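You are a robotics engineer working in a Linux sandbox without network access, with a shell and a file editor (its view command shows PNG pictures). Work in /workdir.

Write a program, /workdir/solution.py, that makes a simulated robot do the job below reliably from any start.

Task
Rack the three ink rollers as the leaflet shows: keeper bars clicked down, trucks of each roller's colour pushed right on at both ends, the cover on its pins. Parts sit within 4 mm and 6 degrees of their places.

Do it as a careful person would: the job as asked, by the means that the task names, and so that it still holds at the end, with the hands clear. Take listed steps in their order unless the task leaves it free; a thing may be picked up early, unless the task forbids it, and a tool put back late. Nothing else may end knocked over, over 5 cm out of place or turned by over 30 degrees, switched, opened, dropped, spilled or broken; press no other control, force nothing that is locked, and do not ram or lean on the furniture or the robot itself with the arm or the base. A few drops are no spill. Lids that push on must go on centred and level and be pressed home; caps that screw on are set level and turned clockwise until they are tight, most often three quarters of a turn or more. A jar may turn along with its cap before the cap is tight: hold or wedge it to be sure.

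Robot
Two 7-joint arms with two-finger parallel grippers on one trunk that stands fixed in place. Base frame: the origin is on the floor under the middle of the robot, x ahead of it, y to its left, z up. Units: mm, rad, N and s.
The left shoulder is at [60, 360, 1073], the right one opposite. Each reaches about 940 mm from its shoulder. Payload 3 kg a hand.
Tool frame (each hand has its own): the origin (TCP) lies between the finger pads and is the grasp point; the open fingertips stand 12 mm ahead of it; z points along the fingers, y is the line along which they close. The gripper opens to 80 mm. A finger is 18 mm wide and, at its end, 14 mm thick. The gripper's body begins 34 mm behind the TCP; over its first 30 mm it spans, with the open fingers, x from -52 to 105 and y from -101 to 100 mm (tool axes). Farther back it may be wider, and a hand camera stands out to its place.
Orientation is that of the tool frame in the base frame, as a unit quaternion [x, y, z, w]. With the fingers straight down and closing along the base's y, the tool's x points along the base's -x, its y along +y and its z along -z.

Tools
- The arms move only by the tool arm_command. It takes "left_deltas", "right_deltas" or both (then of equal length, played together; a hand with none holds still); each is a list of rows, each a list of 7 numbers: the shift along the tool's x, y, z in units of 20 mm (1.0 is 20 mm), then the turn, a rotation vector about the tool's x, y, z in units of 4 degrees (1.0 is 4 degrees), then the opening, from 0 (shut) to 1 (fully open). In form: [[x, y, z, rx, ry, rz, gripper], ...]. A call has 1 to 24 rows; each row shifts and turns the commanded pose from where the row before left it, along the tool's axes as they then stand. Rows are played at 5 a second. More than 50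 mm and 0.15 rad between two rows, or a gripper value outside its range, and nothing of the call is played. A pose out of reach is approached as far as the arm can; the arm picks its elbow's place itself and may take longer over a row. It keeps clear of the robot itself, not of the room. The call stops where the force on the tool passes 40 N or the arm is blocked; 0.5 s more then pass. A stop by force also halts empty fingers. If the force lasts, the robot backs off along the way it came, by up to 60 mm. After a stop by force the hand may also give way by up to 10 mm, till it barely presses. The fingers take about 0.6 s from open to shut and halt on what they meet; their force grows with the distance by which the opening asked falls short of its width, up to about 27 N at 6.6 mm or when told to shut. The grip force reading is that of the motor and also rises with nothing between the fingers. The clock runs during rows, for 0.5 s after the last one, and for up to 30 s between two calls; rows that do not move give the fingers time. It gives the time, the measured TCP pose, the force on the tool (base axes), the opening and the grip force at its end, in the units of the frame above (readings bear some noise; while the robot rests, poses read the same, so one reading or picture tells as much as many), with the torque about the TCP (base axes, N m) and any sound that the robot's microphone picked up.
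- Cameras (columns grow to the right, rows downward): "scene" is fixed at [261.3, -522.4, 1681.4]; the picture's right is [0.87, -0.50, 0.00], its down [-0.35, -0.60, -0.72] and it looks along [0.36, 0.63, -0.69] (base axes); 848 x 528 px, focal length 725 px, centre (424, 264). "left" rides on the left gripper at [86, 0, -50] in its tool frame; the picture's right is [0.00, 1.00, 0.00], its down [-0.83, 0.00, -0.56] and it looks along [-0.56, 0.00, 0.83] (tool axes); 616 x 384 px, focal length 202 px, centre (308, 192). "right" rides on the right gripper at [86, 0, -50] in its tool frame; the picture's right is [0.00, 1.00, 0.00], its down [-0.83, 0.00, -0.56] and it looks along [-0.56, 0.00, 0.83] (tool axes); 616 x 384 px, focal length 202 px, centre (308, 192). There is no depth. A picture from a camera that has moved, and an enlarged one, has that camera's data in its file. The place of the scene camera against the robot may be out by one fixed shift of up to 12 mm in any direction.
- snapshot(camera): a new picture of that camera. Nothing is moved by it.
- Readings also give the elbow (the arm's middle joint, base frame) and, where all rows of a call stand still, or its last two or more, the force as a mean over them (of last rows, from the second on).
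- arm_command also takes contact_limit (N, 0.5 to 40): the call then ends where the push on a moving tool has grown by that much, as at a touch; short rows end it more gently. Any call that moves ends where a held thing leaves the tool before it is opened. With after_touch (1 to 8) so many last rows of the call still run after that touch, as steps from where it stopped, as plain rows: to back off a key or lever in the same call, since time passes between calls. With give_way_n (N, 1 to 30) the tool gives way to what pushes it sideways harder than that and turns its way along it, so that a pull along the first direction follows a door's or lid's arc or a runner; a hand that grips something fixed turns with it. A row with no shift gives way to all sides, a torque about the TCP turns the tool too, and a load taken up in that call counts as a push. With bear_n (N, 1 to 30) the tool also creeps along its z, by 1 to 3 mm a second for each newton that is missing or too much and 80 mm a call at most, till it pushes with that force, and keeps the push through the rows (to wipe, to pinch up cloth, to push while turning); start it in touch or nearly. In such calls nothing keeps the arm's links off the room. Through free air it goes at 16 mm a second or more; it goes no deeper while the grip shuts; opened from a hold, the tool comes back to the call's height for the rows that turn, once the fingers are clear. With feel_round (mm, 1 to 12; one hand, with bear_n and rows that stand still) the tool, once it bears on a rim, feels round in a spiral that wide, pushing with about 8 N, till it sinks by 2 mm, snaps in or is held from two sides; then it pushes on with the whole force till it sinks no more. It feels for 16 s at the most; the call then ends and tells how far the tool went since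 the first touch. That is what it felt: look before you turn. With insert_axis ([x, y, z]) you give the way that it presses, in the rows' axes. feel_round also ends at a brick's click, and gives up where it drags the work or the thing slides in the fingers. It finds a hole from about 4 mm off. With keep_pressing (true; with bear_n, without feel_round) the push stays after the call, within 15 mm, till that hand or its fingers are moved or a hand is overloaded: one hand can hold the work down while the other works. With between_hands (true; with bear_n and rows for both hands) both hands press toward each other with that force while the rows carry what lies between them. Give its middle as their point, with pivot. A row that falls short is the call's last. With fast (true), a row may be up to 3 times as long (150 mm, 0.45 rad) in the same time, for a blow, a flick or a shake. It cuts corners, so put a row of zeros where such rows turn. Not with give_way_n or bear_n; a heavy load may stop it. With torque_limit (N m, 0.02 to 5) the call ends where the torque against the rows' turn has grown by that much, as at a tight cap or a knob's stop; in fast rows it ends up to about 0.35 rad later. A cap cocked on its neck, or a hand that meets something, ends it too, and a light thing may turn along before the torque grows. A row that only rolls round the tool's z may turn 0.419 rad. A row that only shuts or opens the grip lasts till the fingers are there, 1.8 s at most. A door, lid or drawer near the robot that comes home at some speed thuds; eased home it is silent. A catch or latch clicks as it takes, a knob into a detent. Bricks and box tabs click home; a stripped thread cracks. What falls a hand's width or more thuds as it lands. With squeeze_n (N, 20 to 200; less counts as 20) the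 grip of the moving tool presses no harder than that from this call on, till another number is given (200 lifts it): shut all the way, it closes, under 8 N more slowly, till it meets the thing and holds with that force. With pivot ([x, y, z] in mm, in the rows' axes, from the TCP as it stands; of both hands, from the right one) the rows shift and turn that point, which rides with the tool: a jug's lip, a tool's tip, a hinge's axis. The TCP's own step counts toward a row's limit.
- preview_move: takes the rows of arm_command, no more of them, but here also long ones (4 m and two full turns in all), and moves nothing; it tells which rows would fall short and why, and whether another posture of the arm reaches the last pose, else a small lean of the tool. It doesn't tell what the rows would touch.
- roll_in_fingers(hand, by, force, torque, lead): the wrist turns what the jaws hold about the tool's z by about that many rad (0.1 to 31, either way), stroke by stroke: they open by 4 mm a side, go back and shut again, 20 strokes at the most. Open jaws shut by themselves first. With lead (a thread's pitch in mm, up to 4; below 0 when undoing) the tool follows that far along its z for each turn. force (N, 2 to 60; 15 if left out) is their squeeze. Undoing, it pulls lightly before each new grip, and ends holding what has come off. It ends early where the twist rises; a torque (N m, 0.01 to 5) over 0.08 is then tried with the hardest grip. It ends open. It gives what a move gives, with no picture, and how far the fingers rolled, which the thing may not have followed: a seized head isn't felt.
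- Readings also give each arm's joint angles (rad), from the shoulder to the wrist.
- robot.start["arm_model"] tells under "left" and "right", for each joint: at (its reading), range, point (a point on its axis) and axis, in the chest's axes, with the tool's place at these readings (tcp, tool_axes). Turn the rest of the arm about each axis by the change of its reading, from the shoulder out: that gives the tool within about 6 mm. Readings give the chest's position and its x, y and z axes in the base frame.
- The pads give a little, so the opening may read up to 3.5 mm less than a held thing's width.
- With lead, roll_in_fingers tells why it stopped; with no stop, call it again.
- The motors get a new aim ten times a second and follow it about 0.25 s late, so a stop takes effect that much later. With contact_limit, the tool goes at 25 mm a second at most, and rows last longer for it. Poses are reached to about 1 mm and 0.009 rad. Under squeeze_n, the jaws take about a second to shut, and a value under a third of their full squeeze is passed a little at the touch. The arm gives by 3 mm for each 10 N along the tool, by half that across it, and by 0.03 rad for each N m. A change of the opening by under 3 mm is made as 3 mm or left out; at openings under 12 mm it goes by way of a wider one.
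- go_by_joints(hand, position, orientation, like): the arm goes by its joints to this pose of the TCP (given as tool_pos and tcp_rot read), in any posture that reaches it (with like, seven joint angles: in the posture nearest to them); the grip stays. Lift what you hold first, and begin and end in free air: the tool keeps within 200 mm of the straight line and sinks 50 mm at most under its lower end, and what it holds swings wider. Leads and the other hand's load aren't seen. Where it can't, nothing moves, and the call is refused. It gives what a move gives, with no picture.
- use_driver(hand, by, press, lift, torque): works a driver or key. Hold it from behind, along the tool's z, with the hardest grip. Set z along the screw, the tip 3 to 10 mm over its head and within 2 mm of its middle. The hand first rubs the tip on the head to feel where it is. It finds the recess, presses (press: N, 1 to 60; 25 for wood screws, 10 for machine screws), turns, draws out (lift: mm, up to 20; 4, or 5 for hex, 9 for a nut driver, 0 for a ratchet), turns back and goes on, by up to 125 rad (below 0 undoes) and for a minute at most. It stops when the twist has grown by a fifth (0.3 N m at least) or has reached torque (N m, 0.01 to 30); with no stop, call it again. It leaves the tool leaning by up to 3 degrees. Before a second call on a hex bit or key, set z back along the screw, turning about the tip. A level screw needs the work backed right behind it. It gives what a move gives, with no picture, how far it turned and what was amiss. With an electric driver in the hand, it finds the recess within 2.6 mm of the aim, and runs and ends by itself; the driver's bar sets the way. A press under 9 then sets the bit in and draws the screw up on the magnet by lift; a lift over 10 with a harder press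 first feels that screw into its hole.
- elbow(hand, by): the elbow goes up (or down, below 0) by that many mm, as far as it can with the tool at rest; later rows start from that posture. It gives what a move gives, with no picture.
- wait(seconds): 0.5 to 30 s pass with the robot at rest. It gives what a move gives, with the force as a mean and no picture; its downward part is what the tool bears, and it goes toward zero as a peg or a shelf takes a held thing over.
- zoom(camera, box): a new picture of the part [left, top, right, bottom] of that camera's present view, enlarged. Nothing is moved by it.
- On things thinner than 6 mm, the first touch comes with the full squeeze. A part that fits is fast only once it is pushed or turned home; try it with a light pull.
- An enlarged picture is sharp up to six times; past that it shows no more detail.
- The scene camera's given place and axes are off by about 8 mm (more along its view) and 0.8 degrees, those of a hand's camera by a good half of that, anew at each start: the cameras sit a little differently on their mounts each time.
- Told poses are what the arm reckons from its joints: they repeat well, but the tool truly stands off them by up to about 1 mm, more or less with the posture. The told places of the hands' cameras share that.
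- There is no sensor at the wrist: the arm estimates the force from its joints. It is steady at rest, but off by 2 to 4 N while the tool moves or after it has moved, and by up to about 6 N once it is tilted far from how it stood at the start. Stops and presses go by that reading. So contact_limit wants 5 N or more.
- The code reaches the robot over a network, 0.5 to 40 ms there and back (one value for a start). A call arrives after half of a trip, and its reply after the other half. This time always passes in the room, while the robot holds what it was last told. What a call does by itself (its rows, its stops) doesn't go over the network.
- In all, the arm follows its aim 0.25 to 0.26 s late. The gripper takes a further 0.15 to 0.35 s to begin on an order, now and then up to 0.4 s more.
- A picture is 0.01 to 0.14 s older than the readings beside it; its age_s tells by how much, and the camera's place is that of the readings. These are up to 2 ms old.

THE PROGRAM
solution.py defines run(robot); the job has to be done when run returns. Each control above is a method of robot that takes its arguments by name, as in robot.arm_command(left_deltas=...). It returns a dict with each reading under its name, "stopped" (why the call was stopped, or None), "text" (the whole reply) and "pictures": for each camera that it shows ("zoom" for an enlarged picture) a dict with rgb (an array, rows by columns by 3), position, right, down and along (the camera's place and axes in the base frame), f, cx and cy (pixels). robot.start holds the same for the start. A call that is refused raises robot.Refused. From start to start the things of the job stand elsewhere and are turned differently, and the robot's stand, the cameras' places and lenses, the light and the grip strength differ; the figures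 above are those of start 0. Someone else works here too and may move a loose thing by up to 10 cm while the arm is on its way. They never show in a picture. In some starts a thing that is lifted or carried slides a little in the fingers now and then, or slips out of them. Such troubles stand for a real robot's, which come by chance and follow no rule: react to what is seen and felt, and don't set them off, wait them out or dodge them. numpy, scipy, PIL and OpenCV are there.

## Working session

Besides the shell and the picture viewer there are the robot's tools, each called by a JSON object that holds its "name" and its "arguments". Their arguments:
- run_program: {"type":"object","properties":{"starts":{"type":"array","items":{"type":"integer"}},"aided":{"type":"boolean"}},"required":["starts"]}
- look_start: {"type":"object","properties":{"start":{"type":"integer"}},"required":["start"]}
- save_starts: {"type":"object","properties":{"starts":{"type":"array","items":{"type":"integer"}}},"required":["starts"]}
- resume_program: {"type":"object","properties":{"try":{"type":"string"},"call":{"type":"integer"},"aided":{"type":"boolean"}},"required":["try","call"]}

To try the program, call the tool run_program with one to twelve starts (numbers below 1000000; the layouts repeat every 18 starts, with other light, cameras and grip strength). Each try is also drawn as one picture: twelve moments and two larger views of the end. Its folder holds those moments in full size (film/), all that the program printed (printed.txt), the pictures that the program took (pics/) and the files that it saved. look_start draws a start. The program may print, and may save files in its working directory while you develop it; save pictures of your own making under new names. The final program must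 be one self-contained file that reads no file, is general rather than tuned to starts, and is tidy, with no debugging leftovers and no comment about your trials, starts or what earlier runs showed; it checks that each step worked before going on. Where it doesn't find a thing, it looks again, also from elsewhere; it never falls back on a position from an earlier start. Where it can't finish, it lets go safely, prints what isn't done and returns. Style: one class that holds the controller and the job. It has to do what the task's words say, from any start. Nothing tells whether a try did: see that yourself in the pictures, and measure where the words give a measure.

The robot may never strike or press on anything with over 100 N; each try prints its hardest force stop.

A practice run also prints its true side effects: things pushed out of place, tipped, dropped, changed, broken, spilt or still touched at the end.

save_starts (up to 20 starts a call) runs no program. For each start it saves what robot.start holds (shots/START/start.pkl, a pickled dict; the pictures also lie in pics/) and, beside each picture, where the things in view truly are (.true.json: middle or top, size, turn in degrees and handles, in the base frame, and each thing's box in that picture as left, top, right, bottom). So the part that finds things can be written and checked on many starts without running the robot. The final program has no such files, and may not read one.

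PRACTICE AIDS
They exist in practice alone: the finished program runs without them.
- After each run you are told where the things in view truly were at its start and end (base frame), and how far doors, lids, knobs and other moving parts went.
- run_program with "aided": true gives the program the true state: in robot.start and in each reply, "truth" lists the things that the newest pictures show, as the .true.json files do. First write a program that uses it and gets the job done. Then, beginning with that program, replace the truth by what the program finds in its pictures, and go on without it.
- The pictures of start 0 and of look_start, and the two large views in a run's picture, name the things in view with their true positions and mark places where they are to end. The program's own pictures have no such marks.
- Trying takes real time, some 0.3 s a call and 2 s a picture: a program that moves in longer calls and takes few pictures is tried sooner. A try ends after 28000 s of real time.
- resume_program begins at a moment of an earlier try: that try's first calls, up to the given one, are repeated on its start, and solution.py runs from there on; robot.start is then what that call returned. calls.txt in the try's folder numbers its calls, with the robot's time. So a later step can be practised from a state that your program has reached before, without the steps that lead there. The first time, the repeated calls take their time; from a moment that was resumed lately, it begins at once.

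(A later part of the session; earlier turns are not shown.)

```bash
cd /workdir; sed -n 1,300p src/c_class.py
```

```text
class RollerJob:
    """The controller of both arms, and the job that it does with them."""

    def __init__(self, robot):
        self.robot, self.reading = robot, robot.start
        self.aim = {hand: self.tool(hand) for hand in HANDS}
        self.opening = dict.fromkeys(HANDS, 80.0)
        self.mount = dict.fromkeys(HANDS, MOUNT)
        self.grey = {}
        model = robot.start["arm_model"]
        self.shoulder = {hand: np.add(robot.start["chest position"], model[hand]["point"][0]) for hand in HANDS}
        self.mid_roll = {hand: np.degrees(np.mean(model[hand]["range"][6])) * np.sign(model[hand]["axis"][6][2])
                         for hand in HANDS}
        self.things, self.rack, self.board, self.held, self.rack_lost = [], None, None, None, False
        self.tasks, self.clues, self.mislaid, self.shunned, self.sounds = [], [], [], [], []

    # ------------------------------------------------------------ moving

    def tool(self, hand):
        pose = shift(*self.reading[hand + "_tool_pos"])
        pose[:3, :3] = Rotation.from_quat(self.reading[hand + "_tcp_rot"]).as_matrix()
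        return pose

    def gap(self, hand):
        return self.reading[hand + "_finger_gap"]

    def rows(self, hand, poses):
        moves = [inv(last) @ pose for last, pose in zip([self.aim[hand]] + poses, poses)]
        return [[*map(float, move[:3, 3] / 20), *map(float, rotation_of(move) / 4), self.opening[hand] / 80]
                for move in moves]

    def play(self, hand, poses, **options):
        """Take the hand through these poses, one a row. Returns why it stopped early, if it did."""
        stop = None
        while poses and not stop:
            batch, poses = poses[:24], poses[24:]
            self.reading = self.robot.arm_command(**{hand + "_deltas": self.rows(hand, batch)}, **options)
            self.sounds.append(str(self.reading.get("heard") or ""))
            stop = self.reading["stopped"]
            self.aim[hand] = self.tool(hand) if stop else batch[-1]
        held = self.held
        if held and held.hand == hand:
            held.pose = self.tool(hand) @ held.grip
            if abs(self.gap(hand) - held.width + 1) > 3:
                self.lose(held)
                raise RuntimeError(f"the {held.kind} slipped out of the fingers")
        return stop

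    def follow(self, hand, poses):
        """Move through free air, and come to rest at the last pose."""
        stop = self.play(hand, poses + poses[-1:])
        if not stop and distance(self.tool(hand), poses[-1]) > 2.5:
            self.correct(hand, poses[-1], 1.0)
        if stop or distance(self.tool(hand), poses[-1]) > 5:
            self.aim[hand] = self.tool(hand)
            self.shunned.append((hand, poses[-1]))
            raise RuntimeError(f"the {hand} hand didn't get where it was sent ({stop or 'out of reach'})")

    def correct(self, hand, pose, gain):
        now = self.tool(hand)
        error = np.r_[pose[:3, 3] - now[:3, 3], rotation_of(pose @ inv(now))]
        return self.play(hand, steps(self.aim[hand], nudged(self.aim[hand], gain * error), 20) + [
            nudged(self.aim[hand], gain * error)])

    def line_up(self, hand, pose, span=20.0):
        """Go straight to the pose, and trim until points this far out along the tool's y are true."""
        self.follow(hand, steps(self.aim[hand], pose, 12))
        ends = [(0, span, 0), (0, -span, 0)]
        for trial in range(7):
            if norm(carry(self.tool(hand), ends) - carry(pose, ends), axis=1).max() < 0.45 + 0.06 * trial:
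                break
            self.correct(hand, pose, 0.7)

    def push(self, hand, way, length, limit, step):
        """Go straight on in steps of this size, till the way is done or the push has grown by the limit."""
        return self.play(hand, steps(self.aim[hand], shift(*way * length) @ self.aim[hand], step), contact_limit=limit)

    def set_fingers(self, hand, opening):
        self.opening[hand] = opening
        self.play(hand, [self.aim[hand]] * 3)

    def wrist(self, hand, pose):
        """The middle of the wrist when the tool is at this pose."""
        flange = carry(pose, (0, 0, -207))
        inward = self.shoulder[hand] - flange
        inward -= (inward @ pose[:3, 2]) * pose[:3, 2]
        return flange + 88 * inward / norm(inward)

    def heading(self, hand, pose):
        """The tool's turn about the vertical, counted as the last joint winds, and how far that is off its middle."""
        upright = inv(turn(*lean(pose))) @ pose
        outward = pose[:3, 3] - self.shoulder[hand]
        middle = np.degrees(np.arctan2(outward[1], outward[0])) + self.mid_roll[hand]
        off = (np.degrees(np.arctan2(-upright[1, 0], -upright[0, 0])) - middle + 180) % 360 - 180
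        return middle + off, off

    def strain(self, hand, pose):
        """A cost for the arm's being at this pose, which is infinite out of reach."""
        stretch, tilt = norm(self.wrist(hand, pose) - self.shoulder[hand]), angle(-UP, pose[:3, 2])
        twist = abs(self.heading(hand, pose)[1])
        if not 230 < stretch < 710 or tilt > 47 or twist > 150 - tilt / 3:
            return np.inf
        failures = sum(other == hand and close(pose, bad, 70, 7) for other, bad in self.shunned)
        return tilt / 4 + max(0.0, stretch - 670) / 5 + max(0.0, twist - 125) / 5 + 25 * failures

    def raised(self, pose):
        """The pose, lifted to where the hand and its load pass over everything."""
        base = self.rack.pose[2, 3] if self.rack else BENCH
        return shift(z=max(0.0, base + 140 + angle(-UP, pose[:3, 2]) - pose[2, 3])) @ pose

    def detour(self, start, end):
        """The shortest way between two points that keeps a load from passing over the open rack, if there is one."""
        def open_to(way):
            points = carry(inv(self.rack.pose), np.vstack([np.linspace(a, b, 40) for a, b in zip(way, way[1:])]))
            return np.abs(points[:, :2]).max(1).min() > 100

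        height = start[2] - self.rack.pose[2, 3]
        posts = carry(self.rack.pose, list(product((-140, 125), (-140, 140), [height])))
        ways = [np.array([start, *via, end]) for count in range(3) for via in permutations(posts, count)]
        return min(filter(open_to, ways), key=lambda way: norm(np.diff(way, axis=0), axis=1).sum(), default=ways[0])

    def route(self, hand, start, end, step):
        """Up, across with the wrist turning the way that its joint allows, and down."""
        if close(start, end, 32, 21):
            return steps(start, end, step)
        high = self.raised(start), self.raised(end)
        way = np.array([pose[:3, 3] for pose in high])
        way = self.detour(*way) if self.held else way
        marks = np.r_[0, np.cumsum(norm(np.diff(way, axis=0), axis=1) + 1e-6)]
        first, last = (np.r_[lean(pose), self.heading(hand, pose)[0]] for pose in high)
        count = int(max(marks[-1], 5.5 * (norm(last[:3] - first[:3]) + abs(last[3] - first[3]))) / step) + 1
        across = []
        for share in np.linspace(0, 1, count + 1)[1:]:
            *leaning, heading = first + share * (last - first)
            place = [np.interp(share * marks[-1], marks, values) for values in way.T]
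            across.append(shift(*place) @ turn(*leaning) @ turn(z=heading) @ DOWN)
        return steps(start, high[0], step) + across + steps(high[1], end, step)

    def travel(self, hand, pose):
        """Bring the hand to the pose, with the other one out of its way."""
        other = HANDS[hand == "left"]
        if distance(self.aim[other], PARK[other]) > 20:
            self.park(other)
        self.unwind(hand)
        self.follow(hand, self.route(hand, self.aim[hand], pose, 30 if self.held else 44))

    def park(self, hand):
        self.unwind(hand)
        self.follow(hand, self.route(hand, self.aim[hand], PARK[hand], 44))

    def unwind(self, hand):
        """If the shoulder's joints have wound up against each other, sort them out in free air."""
        first, _, third = self.reading[hand + "_joint angles"][:3]
        if first * third < 0 and min(abs(first), abs(third)) > 1.2:
            free = shift(420, 230 if hand == "left" else -230, BENCH + 300) @ DOWN
            self.play(hand, self.route(hand, self.aim[hand], free, 30))
            self.reading = self.robot.go_by_joints(hand=hand, position=free[:3, 3].tolist(), orientation=[0, 1, 0, 0],
                                                   like=list(self.robot.start[hand + "_joint angles"]))
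            self.aim[hand] = self.tool(hand)

    def reaches(self, hand, poses):
        """Whether the robot itself finds all the way through these poses in reach."""
        path = [self.aim[hand]]
        for pose in poses:
            legs = self.route(hand, path[-1], pose, 44)
            path += [legs[i] for i in np.unique(np.linspace(0, len(legs) - 1, 7).round().astype(int))[1:]] or legs
        try:
            return "every row is in reach" in self.robot.preview_move(
                **{hand + "_deltas": self.rows(hand, path[1:])})["text"]
        except self.robot.Refused:
            return False

    # ------------------------------------------------------------ measuring

    def look(self, hand, points=None):
        """A picture by the hand's camera, enlarged on these points."""
        tool, box = self.tool(hand), np.array([[0, 0], [616, 384]])
        if points is not None:
            lens = self.robot.start["pictures"][hand]
            spots = pixels(Record(f=lens["f"], centre=np.array([lens["cx"], lens["cy"]])),
                           carry(inv(tool @ self.mount[hand]), points))
            box = np.array([np.clip(spots.min(0), 0, box[1] - 60), np.clip(spots.max(0), 60, box[1])])
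        picture = self.robot.zoom(camera=hand, box=[int(round(edge)) for edge in box.ravel()])["pictures"]["zoom"]
        return make_view(picture, hand, tool, self.gap(hand))

    def camera(self, view):
        return view.tool @ self.mount[view.hand]

    def project(self, view, points):
        return pixels(view, carry(inv(self.camera(view)), points))

    def cast(self, view, spot, height):
        """The point at this height that a pixel shows."""
        camera = self.camera(view)
        ray = camera[:3, :3] @ np.r_[(spot - view.centre) / view.f, 1]
        return camera[:3, 3] + ray * (height - camera[2, 3]) / min(ray[2], -0.05)

    def hidden(self, view, points, thing=None):
        """Which of the points are out of the picture, or behind something other than the thing."""
        camera, spots = self.camera(view), self.project(view, points)
        out = (carry(inv(camera), points)[:, 2] < 10) | (spots < 3).any(1) | (spots > view.limits - 4).any(1)
        for other in [view.fingers] + [t for t in self.things if t.kind not in ("cover", "board") and t is not thing]:
            back, margin = inv(other.pose), 1.2 if other is view.fingers else -0.8
            out[~out] = hides(other.body, carry(back, points[~out]), carry(back, camera[:3, 3]), margin)
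        return out

    def trace(self, view, thing, pose):
        """The thing's edges in the picture, and how far they move as the thing or the camera does."""
        camera, edges = self.camera(view), thing.body.edges
        if thing is not view.fingers:
            eye = carry(inv(pose), camera[:3, 3])
            edges = outline(thing.body, eye)
            edges = edges[~hides(thing.body, edges[:, :3], eye, -0.35) | (thing.kind == "cover") & (edges[:, 2] < 4)]
            edges = edges[~self.hidden(view, carry(pose, edges[:, :3]), thing)]
        relative, back = inv(camera) @ pose, camera[:3, :3].T
        points = carry(relative, edges[:, :3])
        planes = np.cross(points, edges[:, 3:] @ relative[:3, :3].T)
        planes /= norm(planes[:, :2], axis=1, keepdims=True) + 1e-9
        slopes = view.f * planes / points[:, 2:]
        levers = np.radians(np.cross(points - relative[:3, 3], slopes))
        return Record(view=view, spots=pixels(view, points), normals=planes[:, :2],
                      by_thing=np.hstack([slopes @ back, levers @ back]) * (thing is not view.fingers),
                      by_camera=-np.hstack([slopes, np.radians(np.cross(points, slopes))]))

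    def fit(self, sights, pose, unsure, play=(0,) * 6, rounds=(1, 0.5, 0.25)):
        """Fit a pose to (view, thing) pairs. Returns it with a score (0 to 1) for the edges that are seen there.

        The score is low where few edges are seen, or none of those that fix the pose in some direction.
        `unsure` is the doubt about the pose, and `play` how far the camera may be off on its mount.
        Random draws find the neighbourhood in the given rounds, then least squares settle it.
        """
        hand, free = sights[0][0].hand, np.r_[unsure.any(0), play] > 0
        mount, change = self.mount[hand], np.zeros(12)
        for index, size in enumerate((*rounds, 0.4, 0.25, 0.12, 0.06, 0.03)):
            now = nudged(pose, unsure @ change[:6])
            traces = [self.trace(view, thing, view.tool if thing is view.fingers else now) for view, thing in sights]
            traces = [t for t in traces if len(t.spots)]
            if sum(len(t.spots) for t in traces) < 12:
                return pose, 0.0
            slopes = np.vstack([np.hstack([t.by_thing @ unsure, t.by_camera * play]) for t in traces])
            widths = norm(slopes, axis=1) * size
            reach = int(min(2.5 * np.median(widths), 120)) + 4
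            profiles = [edge_profiles(t.view, t.spots, t.normals, reach) for t in traces]
            offsets, contrast = profiles[0][0], np.vstack([profile for _, profile in profiles])
            if index < len(rounds):
                merit = maximum_filter1d(np.sqrt(np.clip(contrast - 1.5, 0, 9)), 2 * int(np.median(widths) / 3) + 1)
                draws = size * np.hstack([DRAWS, DRAWS]) * free
                cells = np.clip(np.rint(2 * (slopes @ draws.T + reach)).astype(int), 0, 4 * reach)
                votes = np.take_along_axis(merit, cells, 1).mean(0)
                change += draws[(votes - 0.01 * ((change + draws) ** 2).sum(1)).argmax()]
            else:
                width = np.clip(widths / 2, 1.5, None)
                found, peak = nearest_edges(offsets, contrast, width)
                step = np.zeros(12)
                for _ in range(4):
                    trust = np.minimum(peak / 12, 1) / (1 + (2.5 * (found - slopes @ step) / width) ** 2)
                    step = np.linalg.solve(slopes.T * trust @ slopes + np.eye(12), slopes.T * trust @ found - change)
                change += step
            self.mount[hand] = mount @ nudged(np.eye(4), change[6:] * play)
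        scale = np.median([norm(t.by_camera[:, :3], axis=1).mean() for t in traces])
        seen = (contrast_along(traces, found) < peak / 2) & (np.abs(found - slopes @ step) < np.clip(scale / 4, 1, 2))
        weakest = eigh(*(rows.T @ rows + np.eye(6) for rows in (slopes[seen, :6], slopes[:, :6])))[0][0]
        return nudged(pose, unsure @ change[:6]), np.sqrt(seen.mean() * min(weakest, seen.mean()))

    def best_fit(self, sights, starts, unsure, enough=SURE, trust=lambda pose: 1.0):
        """The best fit from several starting poses, each score being weighed by the trust in its pose."""
        best = starts[0], 0.0
        for start in starts:
            pose, score = self.fit(sights, start, unsure)
            if score > best[1]:
                best = max(best, (pose, score * trust(pose)), key=lambda result: result[1])
            if best[1] > enough:
                break
        return best

    def scan(self, view, thing, poses):
        """The few among very many poses at which the picture best shows the edges on top of the thing."""
        edges = thing.body.edges[~hides(thing.body, thing.body.edges[:, :3], 1e4 * UP, -0.35)]
        edges, tones, merits = edges[edges[:, 5] == 0], cv2.GaussianBlur(view.tones, (0, 0), 1.2), []
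        for batch in np.array_split(inv(self.camera(view)) @ poses, len(poses) // 500 + 1):
            spots, ahead = (pixels(view, points @ batch[:, :3, :3].transpose(0, 2, 1) + batch[:, None, :3, 3])
                            for points in (edges[:, :3], edges[:, :3] + edges[:, 3:]))
            along = 1.5 * (ahead - spots) / norm(ahead - spots, axis=2, keepdims=True)
            across, lengthwise = (np.sqrt(np.minimum(norm(sample(tones, spots + way) - sample(tones, spots - way), axis=2), 25))
                                  for way in (along[..., ::-1] * (-1, 1), along))
            merits += list(((across - lengthwise) * ((spots > 0) & (spots < view.limits)).all(2)).mean(1))
        best = []
        for index in np.argsort(merits)[:-300:-1]:
            if all(distance(poses[index], other) > 15 for other in best):
                best.append(poses[index])
        return best[:6]

    # ------------------------------------------------------------ finding

    def silhouette(self, view, pose, point_sets):
        return [self.project(view, carry(pose, points)) for points in point_sets]

    def ground(self, point):
```

```bash
cd /workdir; sed -n 301,600p src/c_class.py
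```

```text
        """The height of the board or, beside it, of the table."""
        x, y, _ = carry(inv(self.board.pose), point)
        return self.board.pose[2, 3] - (0 if abs(x) < 155 and abs(y) < 390 else 12)

    def tops(self, view, spot, kind):
        """The heights that something seen at this pixel may rest on."""
        base = self.board.pose[2, 3]
        on_rack = [base + height for height in (12, 45, 70)
                   if np.abs(carry(inv(self.rack.pose), self.cast(view, spot, base + height + 10))[:2]).max() < 100]
        x, y, _ = carry(inv(self.board.pose), self.cast(view, spot, base + 20))
        if kind == "roller" and abs(x) < 50 and 184 < y < 364:
            return [base + 7]
        on_rails = [base + 7.5] if kind in ("roller", "cover") else []
        return [self.ground(self.cast(view, spot, base + 10))] + on_rails + on_rack

    def marked(self, view, thing, pose):
        """How plainly (0 to 1) the thing's marks show at this pose."""
        if thing.body.marks is None:
            return 1.0
        first, second = (carry(pose, points) for points in thing.body.marks)
        seen = ~self.hidden(view, first, thing) & ~self.hidden(view, second, thing)
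        if seen.sum() < 4:
            return 0.7
        first, second = (sample(view.tones, self.project(view, points[seen])[None])[0] for points in (first, second))
        usual = np.median(first - second, 0)
        return min(1.0, np.mean((first - second) @ usual > 5 * norm(usual)) / 0.8)

    def sunk(self, thing, pose):
        """Whether the thing would be inside the rack or the table at this pose."""
        points = carry(pose, thing.body.edges[:, :3])
        return min(gaps(self.rack.body, carry(inv(self.rack.pose), points)).min(),
                   points[:, 2].min() - self.ground(pose[:3, 3]) + 12) < -3.5

    def guesses(self, view, thing, evidence, blob, top):
        """For each group of resting poses on this top, the one whose silhouette best matches the patch."""
        rows, columns = np.nonzero(blob)
        spot, middle = np.array([columns.mean(), rows.mean()]), np.vstack(thing.body.painted).mean(0)

        def resting(rest, pixel):
            centre = carry(rest, middle)
            return shift(*self.cast(view, pixel, top + centre[2]) - centre) @ rest

        rough = resting(RESTS[thing.kind][0][0], spot)
        depth = (inv(self.camera(view)) @ rough)[2, 3]
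        area = fill(blob.shape, self.silhouette(view, rough, thing.body.painted)).sum()
        if not 30 < depth < 700 or not 0.25 * area < len(rows) < (2.4 if thing.kind == "truck" else 5) * area:
            return []
        zoom, margin = min(1.0, depth / view.f), 25 * view.f / depth
        low = np.maximum([columns.min() - margin, rows.min() - margin], 0).astype(int)
        window = cv2.resize(evidence[low[1]:int(rows.max() + margin), low[0]:int(columns.max() + margin)],
                            None, fx=zoom, fy=zoom, interpolation=cv2.INTER_AREA)

        def match(rest):
            pixel, outlines = spot, self.silhouette(view, resting(rest, spot), thing.body.painted)
            for _ in range(3):
                pixel = pixel + 0.65 * (spot - centroid(np.vstack(outlines)))
                outlines = self.silhouette(view, resting(rest, pixel), thing.body.painted)
            if np.ptp(np.vstack(outlines), axis=0).max() * zoom > 600:
                return 0.0, rough
            score, offset = best_match(window, [(spots - low + 0.5) * zoom - 0.5 for spots in outlines], 3)
            return score, resting(rest, pixel + offset / zoom)

        return [max(map(match, group), key=lambda guess: guess[0]) for group in RESTS[thing.kind]]

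    def track(self, view, thing, pose):
        """Fit a resting thing near this pose. Returns the pose with its score."""
        def trust(fitted):
            in_sight = 1 - self.hidden(view, carry(fitted, thing.body.edges[:, :3]), thing).mean()
            return min(1.0, 2 * in_sight) * self.marked(view, thing, fitted) * (not self.sunk(thing, fitted))

        def fit_from(starts, spread):
            unsure, sight = doubt(spread), pose[:3, 3] - self.camera(view)[:3, 3]
            unsure[:3, 2] = sight / sight[2] * unsure[2, 2]
            return self.best_fit([(view, thing)], starts, unsure, trust=trust)

        slides = (0, 6, -6, 12, -12, 18, -18) if thing.kind in ("roller", "bar") else (0,)
        best, score = fit_from([pose @ shift(y=slide) for slide in slides], SPREADS[thing.kind])
        if score < SURE and thing.kind != "truck":  # it may lean on something
            axes = [np.cross(pose[:3, 1], UP)] + [pose[:3, 1]] * (thing.kind == "cover")
            leaning = fit_from([nudged(pose, np.r_[0, 0, 0, tilt * axis]) @ shift(y=slide) for slide in slides[:3]
                                for tilt in (0, 10, -10, 20, -20, 30, -30) for axis in axes], (3, 3, 10, 4, 4, 2))
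            if leaning[1] > max(FAIR, score + 0.1):
                return leaning
        return best, score

    def identify(self, view, thing, evidence, blob):
        """The pose of the thing that best explains a patch of its colour, if any does."""
        best, best_merit = None, 0.0
        for rank, top in enumerate(self.tops(view, np.argwhere(blob).mean(0)[::-1], thing.kind)):
            guesses = self.guesses(view, thing, evidence, blob, top)
            for match, pose in guesses:
                if match > max(0.7, max(match for match, _ in guesses) - 0.25):
                    pose, score = self.track(view, thing, pose)
                    merit = score + match / 2 - 0.03 * rank
                    if score > LEAST[thing.kind] and merit > best_merit:
                        best, best_merit = pose, merit
        return best

    def find(self, view, parts):
        """Add to the known things all others of these kinds and colours that the picture shows whole."""
        paints, size = paint_map(view, self.grey[view.hand]), view.rgb.shape[:2]

        def covered(pose, point_sets):
            return cv2.dilate(fill(size, self.silhouette(view, pose, point_sets)), np.ones((5, 5))) > 0

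        unseen = covered(view.tool, [corners(solid) for solid in finger_solids(view.gap)])
        for other in self.things:
            if other.kind not in ("rack", "board") and (carry(inv(self.camera(view)) @ other.pose,
                                                              other.body.points)[:, 2] > 0).any():
                unseen |= covered(other.pose, other.body.painted)
        found = []
        for kind, colour in parts:
            tried = np.zeros(size, bool)
            while True:
                patches = ((paints == colour) & ~unseen & ~tried).astype(np.uint8)
                count, labels, stats, _ = cv2.connectedComponentsWithStats(
                    cv2.morphologyEx(patches, cv2.MORPH_OPEN, np.ones((3, 3))))
                if count < 2 or stats[1:, 4].max() < 60:
                    break
                blob, thing = labels == 1 + stats[1:, 4].argmax(), make_thing(kind, colour, None)
                if not (blob[[0, -1]].any() or blob[:, [0, -1]].any()):
                    evidence = np.where(unseen, 0, np.where(paints == colour, 1, -1)).astype(np.float32)
                    thing.pose = self.identify(view, thing, evidence, blob)
                if thing.pose is not None:
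                    found.append(thing)
                    self.clues = [clue for clue in self.clues if norm(clue - thing.pose[:3, 3]) > 30]
                    self.things.append(thing)
                    unseen |= covered(thing.pose, thing.body.painted)
                if not (unseen & blob).any():
                    tried |= blob
        return found

    def forget(self, thing):
        self.things = without(self.things, thing)

    def lose(self, thing):
        """Note that the thing is no longer where it was thought to be."""
        self.forget(thing)
        self.clues.insert(0, thing.pose[:3, 3])
        self.mislaid.append(thing)
        self.held = None if self.held is thing else self.held

    def contradicts(self, view, paints, thing):
        """Whether the picture shows, from near by, that the thing isn't where it is thought to be."""
        centre = thing.body.centres[0]
        points = carry(thing.pose, centre + 0.65 * (skin(thing.body.solids[0], 5) - centre))
        seen = ~self.hidden(view, points, thing)
        columns, rows = np.rint(self.project(view, points[seen])).astype(int).T
        shown = paints[rows, columns]
        if seen.mean() < 0.5 or distance(thing.pose, self.camera(view)) > 240 or np.mean(shown == thing.colour) > 0.55:
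            return False
        return np.isin(shown, ("red", "blue")).mean() > 0.7 or self.track(view, thing, thing.pose)[1] < FAIR

    def refresh(self, view):
        """Drop the loose things that the picture contradicts, and add those that are new in it."""
        paints = paint_map(view, self.grey[view.hand])
        for thing in list(self.things):
            if thing.state == "loose" and self.contradicts(view, paints, thing):
                self.lose(thing)
        return self.find(view, [part for part in PARTS if self.missing(*part) or self.loose(*part)])

    def missing(self, kind, colour):
        """How many parts of this kind and colour are still wanted, beyond those that are known."""
        wanted = sum((task.kind, task.colour, task.thing) == (kind, colour, None) for task in self.tasks)
        return wanted - len(self.loose(kind, colour))

    def loose(self, kind, colour):
        return [t for t in self.things if (t.kind, t.colour, t.state) == (kind, colour, "loose")]

    def within_reach(self, hand, pose):
        """The pose, drawn toward the shoulder and turned till the arm is at ease in it."""
        inward = (self.shoulder[hand] - pose[:3, 3]) * (1, 1, 0)
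        poses = (shift(*inward / norm(inward) * back) @ pose @ turn(z=twist)
                 for twist in (0, 30, -30, 60, -60) for back in range(0, 400, 20))
        ease = 3 + angle(-UP, pose[:3, 2]) / 4
        return next((near for near in poses if self.strain(hand, near) < ease), PARK[hand])

    def survey(self, point, yaw=0.0):
        """Look down on the point with the nearer hand, and note the loose parts round it."""
        hand, height = HANDS[int(point[1] < 0)], self.board.pose[2, 3]
        self.opening[hand] = 80.0
        self.travel(hand, self.within_reach(
            hand, shift(*point[:2], height + 240) @ turn(z=yaw if hand == "right" else -yaw) @ DOWN))
        self.refresh(self.look(hand, cube((*point[:2], height + 10), (165, 165, 20))))

    def search(self, kind, colour):
        """Look for a part where things were last lost, then all over the board and round it, from several sides."""
        places = carry(self.board.pose, [(x, y, 0) for x, y in SWEEP])
        for yaw, point in [*product((0, 90, -90), self.clues[:3]), *product((0, 80), places)]:
            self.survey(point, yaw)
            if self.loose(kind, colour):
                return True
        return False

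    # ------------------------------------------------------------ getting ready

    def find_rack(self):
        """Look for the rack from high up, at one place after another. Returns the view that shows it."""
        self.opening["left"], rack = 80.0, make_thing("rack", "pale", None, "fixed")
        for x, y in LOOKOUTS:
            self.travel("left", shift(x, y, BENCH + 300) @ DOWN)
            view = self.look("left")
            places = np.array(around(shift(x + 70, y, BENCH), (180, 240), 6))
            for yaw, height in product(sorted(range(-30, 31, 5), key=abs), (0, -25, 25)):
                starts = self.scan(view, rack, shift(z=height) @ places @ turn(z=yaw))
                rack.pose, score = self.best_fit([(view, rack)], starts, doubt((8, 8, 10, 0.3, 0.3, 2)))
                if score > 0.42:
                    self.things, self.rack = [rack], rack
                    return view
        raise RuntimeError("the rack isn't to be seen")

    def look_at_rack(self, hand):
        return self.look(hand, carry(self.rack.pose, cube((0, 0, 40), (112, 122, 42))))

    def calibrate(self, hand):
        """Measure how the hand's camera sits, from its fingers and from several sides of the rack."""
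        sights, fingers = [], []
        for x, y, z, yaw, self.opening[hand] in STATIONS[hand]:
            self.travel(hand, self.within_reach(hand, self.rack.pose @ shift(x, y, z) @ turn(z=yaw) @ DOWN))
            sights.append((self.look_at_rack(hand), self.rack))
            if len(fingers) < 2:
                view = self.look(hand, carry(self.tool(hand), cube((0, 0, 2), (16, self.gap(hand) / 2 + 28, 18))))
                fingers.append((view, view.fingers))
        mounts = []
        for guess in sorted(product(range(-16, 17, 4), range(-12, 13, 4), range(-14, 15, 7)), key=norm):
            self.mount[hand] = MOUNT @ shift(*guess)
            mounts.append((self.fit(fingers, np.eye(4), doubt(0), (2, 2, 3, 0.1, 0.1, 0.3))[1], self.mount[hand]))
            if mounts[-1][0] > 0.7:
                break
        self.mount[hand] = max(mounts, key=lambda result: result[0])[1]
        starts = [shift(z=z) @ pose for pose in around(self.rack.pose, (20, 20), 10) for z in (0, -10, 10)]
        pose, share = self.best_fit(sights[:1], starts, doubt((5, 5, 4, 0.3, 0.3, 2)), 0.55)
        for _ in range(2):
            pose, share = self.fit(sights + fingers, pose, doubt((3, 3, 3, 0.1, 0.1, 0.5)),
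                                   (1.5, 1.5, 1.5, 0.7, 0.7, 0.7), ())
        if min(self.fit([sight], pose, doubt(0), rounds=())[1] for sight in sights) < 0.5:
            raise RuntimeError(f"the {hand} camera's views of the rack don't agree")
        self.rack.pose = shift(*pose[:3, 3]) @ turn(z=rotation_of(pose)[2])

    def find_board(self, view):
        board = make_thing("board", "grey", None, "fixed")
        board.pose, share = self.best_fit([(view, board)], around(self.rack.pose @ shift(45), (100, 100), 20),
                                          doubt((8, 8, 0.5, 0.1, 0.1, 2)), 0.7)
        if share < 0.5:
            raise RuntimeError("the board isn't to be seen")
        self.board = board
        self.things.append(board)

    def learn_grey(self, view):
        """Note how the board looks to this camera."""
        points = carry(self.board.pose, list(product(range(-140, 141, 10), range(-370, 371, 10), [0])))
        spots = self.project(view, points[~self.hidden(view, points, self.board)])
        self.grey[view.hand] = shade(sample(view.rgb, spots[None]), 65, 85)

    def read_leaflet(self):
        """The rollers' colours from front to rear, as the leaflet's second step draws them."""
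        leaflet = make_thing("leaflet", "pale", None, "fixed")
        usual = self.board.pose @ shift(177, -25, -6)
        for back, side in ((0, 0), (60, 60), (60, -60)):
            self.travel("left", self.within_reach("left", usual @ shift(-222 - back, side, 346) @ DOWN @ turn(y=-35)))
            view = self.look("left", carry(usual, [(x, y, z) for x, z in ((-25, -15), (170, 280)) for y in (-300, 300)]))
            starts = [pose @ turn(y=-60) for pose in around(usual, (20, 140), 20)]
            leaflet.pose, share = self.best_fit([(view, leaflet)], starts, doubt((8, 12, 3, 0.2, 3, 1.5)), 0.8)
            panel = carry(leaflet.pose, list(product(range(165, 246), range(95), [0])))
            order = ink_order(sample(view.rgb, self.project(view, panel).reshape(81, 95, 2)))
            if share > 0.6 and order:
                self.things.append(leaflet)
                return order
        raise RuntimeError("the leaflet can't be read")

    def get_ready(self):
        """Find the rack, the board and the leaflet, and measure both cameras."""
        self.things = []
        view = self.find_rack()
        self.calibrate("left")
        self.find_board(view)
        self.learn_grey(view)
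        order = self.read_leaflet()
        self.calibrate("right")
        self.learn_grey(self.look("right"))
        self.tasks = task_list(order)
```

```bash
cd /workdir; cat src/d_job.py
```

```text
    # ------------------------------------------------------------ planning

    def room(self, hand, pose, grip, obstacles, part=None):
        """How much spare room (up to 3 mm) the hand has on its way to a grasp. The fingers may touch the part."""
        skin_points, wanted = hand_skin(grip.opening)
        wanted, least = np.r_[wanted, 70.0], 3.0
        on_ground = np.where(wanted < 2, -1.0, wanted)
        for back in (0, 12, 30, 60):
            tool = backed(pose @ grip.pose, back)
            points = np.vstack([carry(tool, skin_points), self.wrist(hand, tool)])
            least = min(least, (points[:, 2] - on_ground).min() - self.board.pose[2, 3] + 12)
            for thing in obstacles:
                if least <= GRAZE:
                    return least
                local, margin = carry(inv(thing.pose), points), on_ground if thing is self.board else wanted
                near = np.maximum(thing.body.low - local, local - thing.body.high).max(1) < margin + 3
                near &= wanted > 2 * (thing is part)
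                least = (gaps(thing.body, local[near]) - margin[near]).min(initial=least)
        return least

    def easiest(self, hand, grip, choices, budget, obstacles, part=None):
        """The cheapest of these (cost, pose) choices for a part that the hand can get to with this grasp."""
        def cost_of(cost, pose):
            tool = pose @ grip.pose
            change = distance(tool, self.aim[hand]) / 300 + norm(rotation_of(inv(tool) @ self.aim[hand])) / 60
            return cost + self.strain(hand, tool) + change * (part is not None), pose

        best = budget, None
        for cost, pose in sorted((cost_of(*choice) for choice in choices), key=lambda choice: choice[0]):
            spare = self.room(hand, pose, grip, obstacles, part) if cost < best[0] else GRAZE
            cost += (3 - spare) ** 2 + 60 * (spare < 0)
            if spare > GRAZE and cost < best[0]:
                best = cost, pose
        return best

    def plan(self, parts, goals, final, obstacles, best=Record(cost=np.inf)):
        """The easiest way to take one of the parts to one of the (cost, pose) goals, if it beats the best so far."""
        least = min((cost for cost, _ in goals), default=np.inf)
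        for grip, part, hand in product(sorted(GRASPS[parts[0].kind], key=lambda g: g.cost), parts, HANDS):
            if grip.final or not final:
                starts = [(grip.cost, pose) for pose in twins(part.kind, part.pose) if grip.cost + least < best.cost]
                cost, start = self.easiest(hand, grip, starts, best.cost - least, obstacles, part)
                if start is not None:
                    cost, goal = self.easiest(hand, grip, [(cost + c, g) for c, g in goals], best.cost,
                                              without(obstacles, part))
                    if goal is not None:
                        best = Record(cost=cost, part=part, hand=hand, grasp=grip, start=start, goal=goal, final=final)
        return best

    def seats(self, task):
        seat = self.rack.pose @ task.seat
        return [(0, pose) for pose in (spun if task.kind == "truck" else twins)(task.kind, seat)]

    def rests(self, parts):
        """Poses in which such a part can be put down at the free places in front of the board, with their costs."""
        body, poses = parts[0].body, []
        others = np.vstack([carry(thing.pose, skin(block(thing.body.low, thing.body.high), 20))
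                            for thing in self.things if thing.kind != "board" and (thing is not parts[0] or parts[1:])]
                           + self.clues)
        for rank, spot in enumerate(SPOTS.get(parts[0].kind, SPOTS["other"])):
            for cost, rest in PUTS[parts[0].kind]:
                points = carry(rest, body.points)
                place = self.board.pose @ shift(*spot, -12 - points[:, 2].min())
                if (np.abs(carry(inv(place), others)) - np.abs(points).max(0))[:, :2].max(1).min() > 55:
                    poses.append((15 + cost + rank, place @ rest))
        return poses

    def make_way(self, part, depth):
        """A plan that takes something away which keeps the hand from the part."""
        fixed = [thing for thing in self.things if thing.state != "loose" or thing is part]
        alone, plan = self.plan([part], self.rests([part]), False, fixed), Record(cost=np.inf)
        for other in without(self.things, part) if alone.cost < np.inf else []:
            if plan.cost == np.inf and self.room(alone.hand, alone.start, alone.grasp, [other]) <= 0:
                plan = self.plan([other], self.rests([other]), False, self.things)
                plan = self.make_way(other, depth - 1) if plan.cost == np.inf and depth else plan
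        return plan

    def choose(self, parts, task):
        """A plan that takes one of the parts to the task's seat, or to where it's easier to get at, or frees it."""
        seats = self.seats(task) if task and (task.kind, task.colour) == (parts[0].kind, parts[0].colour) else []
        plan = self.plan(parts, self.rests(parts), False, self.things, self.plan(parts, seats, True, self.things))
        for part in parts:
            plan = self.make_way(part, 2) if plan.cost == np.inf else plan
        if plan.cost == np.inf:
            for part in parts:
                self.lose(part)
            raise RuntimeError(f"there is no clear way to take the {parts[0].kind}")
        return plan

    def awkward(self):
        """A bar that lies on its side, or a small part that a filled rack would keep the hands from, if there is one."""
        filled = self.things + [make_thing(task.kind, task.colour, self.rack.pose @ task.seat) for task in self.tasks[:-1]]
        for part in self.things:
            if part.state == "loose" and part.kind in ("bar", "truck"):
                lying = part.kind == "bar" and part.pose[2, 2] < 0.7
                if lying or self.plan([part], self.rests([part]), False, filled, Record(cost=45)).cost == 45:
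                    return [part]
        return []

    # ------------------------------------------------------------ handling

    def vantage(self, hand, part, hover):
        """The hover pose or, if the part is hidden from there, one that looks down on it from another side."""
        points = carry(part.pose, part.body.edges[:, :3])
        above = [shift(*part.pose[:3, 3]) @ turn(z=yaw) @ DOWN @ shift(-50, 0, -130) for yaw in range(0, 360, 45)]
        for pose in [hover] + sorted(above, key=lambda pose: norm(rotation_of(inv(hover) @ pose))):
            view = make_view(self.robot.start["pictures"][hand], hand, pose, self.opening[hand])
            if self.strain(hand, pose) < np.inf and self.hidden(view, points, part).mean() < 0.4:
                return pose
        return hover

    def look_closely(self, hand, part):
        """Measure the part from just above it. Returns it, or None if it isn't there any more."""
        view = self.look(hand, bounds(part.body, part.pose, 22))
        pose, score = self.track(view, part, part.pose)
        if score > FAIR:
            part.pose = pose
        else:
            self.forget(part)
        self.refresh(view)
        for found in sorted(self.loose(part.kind, part.colour), key=lambda other: distance(other.pose, part.pose)):
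            if distance(found.pose, part.pose) < 20:
                return found
        self.lose(part)
        return None

    def approach(self, parts, task):
        """Bring a hand over one of the parts. Returns a plan that a close look and the robot's reach confirm."""
        plan = self.choose(parts, task)
        for _ in range(4):
            hand, hover = plan.hand, backed(plan.start @ plan.grasp.pose, 60)
            self.opening[hand] = 60.0
            self.travel(hand, self.vantage(hand, plan.part, hover))
            part = self.look_closely(hand, plan.part)
            if part is None:
                raise RuntimeError(f"the {plan.part.kind} isn't where it was")
            plan = self.choose([part], task)
            tools = [pose @ plan.grasp.pose for pose in (plan.start, plan.goal)]
            if plan.hand == hand and plan.part is part and close(backed(tools[0], 60), hover, 20, 20):
                if self.reaches(hand, tools):
                    return plan
                self.shunned.append((hand, tools[self.reaches(hand, tools[:1])]))
                plan = self.choose([part], task)
        raise RuntimeError(f"no way to take the {plan.part.kind} held up")

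    def pinch(self, hand, part, pose, grip):
        """Bring the open fingers round the part, which lies at this pose, and shut them."""
        tool, aside = pose @ grip.pose, shift(*pose[:3, 2] * grip.snug)
        self.opening[hand] = grip.opening
        self.follow(hand, self.route(hand, self.aim[hand], backed(aside @ tool, 50), 20))
        self.line_up(hand, backed(aside @ tool, 30))
        way = tool[:3, 3] - backed(tool, 1)[:3, 3]
        if self.push(hand, way, 30, 8, 3) and distance(self.tool(hand), aside @ tool) > 4:
            self.shunned.append((hand, tool))
            raise RuntimeError(f"the fingers met something on the way to the {part.kind}")
        if grip.snug:
            self.push(hand, -pose[:3, 2], grip.snug + 0.7, 6, 1)
        self.set_fingers(hand, 0.0)
        if abs(self.gap(hand) - grip.width + 1) > 2.5:
            self.set_fingers(hand, grip.opening)
            raise RuntimeError(f"the fingers didn't get hold of the {part.kind}")
        part.state, part.hand, part.width, part.grasp, part.grip = "held", hand, grip.width, grip, inv(grip.pose)
        self.held = part

    def take(self, plan):
        hand = plan.hand
        self.pinch(hand, plan.part, plan.start, plan.grasp)
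        if self.push(hand, UP, 25, 18, 5):
            self.release(0)
            raise RuntimeError(f"the {plan.part.kind} is caught on something")

    def release(self, back):
        part, self.held = self.held, None
        part.state = "loose"
        self.set_fingers(part.hand, part.grasp.opening)
        self.follow(part.hand, steps(self.aim[part.hand], backed(self.aim[part.hand], back), 12))

    def measure_held(self):
        """Measure how the part sits in the fingers."""
        part = self.held
        tool, meant = self.tool(part.hand), inv(part.grasp.pose)
        view = self.look(part.hand, bounds(part.body, tool @ meant, 16))
        tilts = (0, -5, 5) if part.kind == "roller" else (0, -8, 8, -16, 16)
        slides = sorted(product((0, -4, 4, -8, 8, -12, 12), (0, 4, -4, 8), tilts), key=norm)
        starts = [tool @ part.grip] + [tool @ shift(x, 0, z) @ turn(y=tilt) @ meant for x, z, tilt in slides[1:]]
        pose, score = self.best_fit([(view, part)], starts, doubt(PLAY[part.kind], tool), 0.55,
                                    lambda fitted: close(fitted, tool @ meant, 14, 1.8 * tilts[-1]))
        if score < 0.38:
            raise RuntimeError(f"the {part.kind} can't be made out in the fingers")
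        part.pose, part.grip = pose, inv(tool) @ pose

    def measure_rack(self, hand):
        """Measure where the rack stands now, in a wide search if it is lost. What is seated in it goes along."""
        reach, yaws = (120, range(-24, 25, 4)) if self.rack_lost else (12, (0, -4, 4))
        view = self.look(hand, bounds(self.rack.body, self.rack.pose, reach + 12))
        starts = [pose @ turn(z=yaw) for pose in around(self.rack.pose, (reach, reach), 6) for yaw in yaws]
        starts = self.scan(view, self.rack, np.array(starts)) if self.rack_lost else starts
        pose, score = self.best_fit([(view, self.rack)], starts, doubt((3, 3, 0.7, 0.05, 0.05, 1.5)), 0.55)
        self.rack_lost = score < 0.42
        if self.rack_lost:
            raise RuntimeError("the rack isn't where it was")
        moved, self.rack.pose = distance(pose, self.rack.pose), pose
        for task in self.tasks:
            if task.thing:
                task.thing.pose = pose @ task.seat
        return moved

    def put_down(self, goal):
        """Set the held part down on the table, feeling for anything that may lie there."""
        part = self.held
        self.travel(part.hand, shift(z=50) @ goal @ inv(part.grip))
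        if self.push(part.hand, -UP, 38, 8, 3) and part.pose[2, 3] > goal[2, 3] + 14:
            self.clues.append(goal[:3, 3])
            raise RuntimeError(f"something lies where the {part.kind} was to be put down")
        self.push(part.hand, -UP, 20, 6, 1.5)
        self.release(50)
        axis = part.pose[:3, np.abs(part.pose[2, :3]).argmax()]
        part.pose = nudged(part.pose, np.r_[0, 0, 0, np.degrees(np.cross(axis * np.sign(axis[2]), UP))])
        part.pose[2, 3] += self.ground(part.pose[:3, 3]) - carry(part.pose, part.body.points)[:, 2].min()

    def drive_home(self, task, goal):
        """Push the held part along its way on to the goal. Returns whether it got there."""
        part, way = self.held, self.rack.pose[:3, :3] @ task.way

        def short():
            return (goal[:3, 3] - part.pose[:3, 3]) @ way

        ahead, narrows = ENTRY[task.kind]
        if short() > ahead - narrows:
            self.push(part.hand, way, short() - ahead + narrows, 8, 1.5)
        if short() > ahead - narrows + 2.5:
            return False
        self.sounds.clear()
        if short() > 4:
            self.push(part.hand, way, short() - 3, 12, 3)
        if short() > 5.5 or task.kind == "truck":
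            return short() <= 5.5
        if task.kind == "bar":
            for limit in (28, 36):
                for _ in range(6):
                    if "snap" not in "".join(self.sounds) and self.push(part.hand, way, 3, limit, 0.75):
                        break
            return "snap" in "".join(self.sounds)
        self.push(part.hand, way, short() + (5 if task.kind == "cover" else 2.5), 14, 1)
        return short() < 3.5

    def seat(self, task, goal):
        """Bring the held part into its seat, and let go of it there."""
        part, hand, spin = self.held, self.held.hand, inv(self.rack.pose) @ goal

        def entry(sideways=(0, 0)):
            offset = np.dot(sideways, [(1, 0, 0), np.cross(task.way, (1, 0, 0))]) - ENTRY[task.kind][0] * task.way
            return self.rack.pose @ shift(*offset) @ spin @ inv(part.grip)

        for sideways in RETRIES:
            self.over_rack(hand, lambda: shift(z=35) @ entry())
            self.follow(hand, steps(self.aim[hand], shift(z=30) @ entry(sideways), 12))
            self.line_up(hand, entry(sideways), 20 if task.kind == "truck" else 60)
            start = self.aim[hand]
            if self.drive_home(task, self.rack.pose @ spin):
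                self.release(55)
                part.state, task.thing = "seated", part
                return
            self.follow(hand, steps(self.aim[hand], start, 5))
        raise RuntimeError(f"{task.name} won't go into its seat")

    def over_rack(self, hand, pose_of):
        """Bring the hand to a pose that depends on the rack's, and measure its load and the rack from there."""
        for _ in range(3):
            self.travel(hand, pose_of())
            if self.held:
                self.measure_held()
            if self.measure_rack(hand) < 10:
                break

    def press_on(self, task):
        """Push a truck along its shaft, right up to the rack's wall."""
        options = [(*self.easiest(hand, ASTRIDE, self.seats(task), np.inf, self.things, task.thing), hand)
                   for hand in HANDS]
        cost, pose, hand = min(options, key=lambda option: option[0])
        if pose is None:
            raise RuntimeError(f"there is no clear way to {task.name}")
        beyond = inv(self.rack.pose) @ pose @ ASTRIDE.pose
        task.thing.hand, self.opening[hand] = hand, 60.0
        self.over_rack(hand, lambda: shift(z=35) @ self.rack.pose @ beyond)
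        self.opening[hand] = ASTRIDE.opening
        self.line_up(hand, self.rack.pose @ beyond)
        self.push(hand, self.rack.pose[:3, :3] @ task.way, 20, 8, 1.5)
        self.follow(hand, steps(self.aim[hand], self.rack.pose @ beyond, 6))
        self.opening[hand] = 60.0
        self.follow(hand, steps(self.aim[hand], shift(z=35) @ self.aim[hand], 12))

    def offset_from_seat(self, task):
        """Measure a part at its seat. Returns its offset in the seat's frame, or None if it isn't seen there."""
        part, seat = task.thing, self.rack.pose @ task.seat
        view = self.look(part.hand, bounds(part.body, seat, 20))
        starts = [shift(*-out * self.rack.pose[:3, :3] @ task.way) @ seat for out in range(0, ENTRY[task.kind][0], 4)]
        spread = (0.7, 2, 0.5, 1, 1, 1) if task.kind in ("roller", "truck") else (1, 1, 1.5, 0.7, 0.7, 0.7)
        part.pose, score = self.best_fit([(view, part)], starts, doubt(spread, seat), FAIR)
        if score < 0.35 or self.contradicts(view, paint_map(view, self.grey[part.hand]), part):
            return None
        return inv(seat) @ part.pose

    def confirm(self, task):
        """See that the part is in its seat. If it isn't, it counts as loose again."""
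        for _ in range(2 if task.kind == "truck" else 1):
            if task.kind == "truck":
                self.press_on(task)
            offset = self.offset_from_seat(task)
            if offset is not None and norm(offset[:3, 3]) < 3 and angle(offset[:3, 1], (0, 1, 0)) < 4.5:
                task.thing.pose, task.done = self.rack.pose @ task.seat, True
                return
        self.lose(task.thing)
        task.thing = None
        raise RuntimeError(f"{task.name} isn't in its seat")

    def recover(self):
        """Draw both hands up, put down what is held, and look for what has been lost."""
        for hand in HANDS:
            self.aim[hand] = self.tool(hand)
            if self.raised(self.aim[hand])[2, 3] > self.aim[hand][2, 3]:
                self.play(hand, steps(self.aim[hand], backed(self.aim[hand], 60), 15))
        if self.held:
            part = self.held
            goal = self.easiest(part.hand, part.grasp, self.rests([part]), np.inf, without(self.things, part))[1]
            part.grip = inv(part.grasp.pose)
            if goal is None:
                self.push(part.hand, -UP, 200, 8, 4)
                self.release(50)
                self.lose(part)
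            else:
                self.put_down(goal)
        if self.rack_lost:
            self.opening["left"] = 80.0
            self.travel("left", self.within_reach("left", shift(*self.rack.pose[:3, 3] + 260 * UP) @ DOWN))
            self.measure_rack("left")
        mislaid, self.mislaid = self.mislaid, []
        for part, yaw in product(mislaid, (0, 90, -90)):
            if self.missing(part.kind, part.colour) > 0:
                self.survey(part.pose[:3, 3], yaw)

    # ------------------------------------------------------------ the job

    def attempt(self, action):
        """Do an action from a safe start, and report what goes wrong in it."""
        try:
            self.recover()
            action()
        except (RuntimeError, self.robot.Refused) as trouble:
            print(f"Setback: {trouble}.")

    def persist(self, tries, done, action):
        """Repeat an action till its end is reached. Returns whether it is."""
        for _ in range(tries):
            if done():
                break
            self.attempt(action)
        return done()

    def move_out(self):
        """Bring an awkward part to the free table."""
        plan = self.approach(self.awkward(), None)
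        self.take(plan)
        self.put_down(plan.goal)

    def advance(self, task):
        """Take a part for the task to its seat, or one move nearer to it."""
        if not task.thing:
            if not self.loose(task.kind, task.colour) and not self.search(task.kind, task.colour):
                raise LookupError(f"{task.name} is nowhere to be seen")
            plan = self.approach(self.loose(task.kind, task.colour), task)
            self.take(plan)
            if not plan.final:
                return self.put_down(plan.goal)
            self.seat(task, plan.goal)
        self.confirm(task)

    def work(self):
        if not self.persist(3, lambda: self.tasks, self.get_ready):
            return
        for x, y in SWEEP[2::-1]:
            self.attempt(lambda: self.survey(carry(self.board.pose, (x, y, 0))))
        self.persist(12, lambda: not self.awkward(), self.move_out)
        # A truck that goes on at the right can draw its roller along, so those at the left are pressed on again.
        left_trucks = [task for task in self.tasks if task.kind == "truck" and task.seat[1, 3] > 0]
        for task in self.tasks[:-1] + left_trucks + self.tasks[-1:]:
            task.done = False
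            if not self.persist(12, lambda: task.done, lambda: self.advance(task)):
                return

    def parked(self):
        return not self.held and all(distance(self.tool(hand), PARK[hand]) < 20 for hand in HANDS)

    def run(self):
        try:
            self.work()
        except LookupError as missing:
            print(f"Giving up: {missing}.")
        finally:
            self.persist(3, self.parked, lambda: [self.park(hand) for hand in HANDS])
        undone = [task.name for task in self.tasks if not task.done] if self.tasks else ["the whole job"]
        print("Not done: " + ", ".join(undone) + "." if undone else "The rollers are racked and covered.")


def run(robot):
    RollerJob(robot).run()
```

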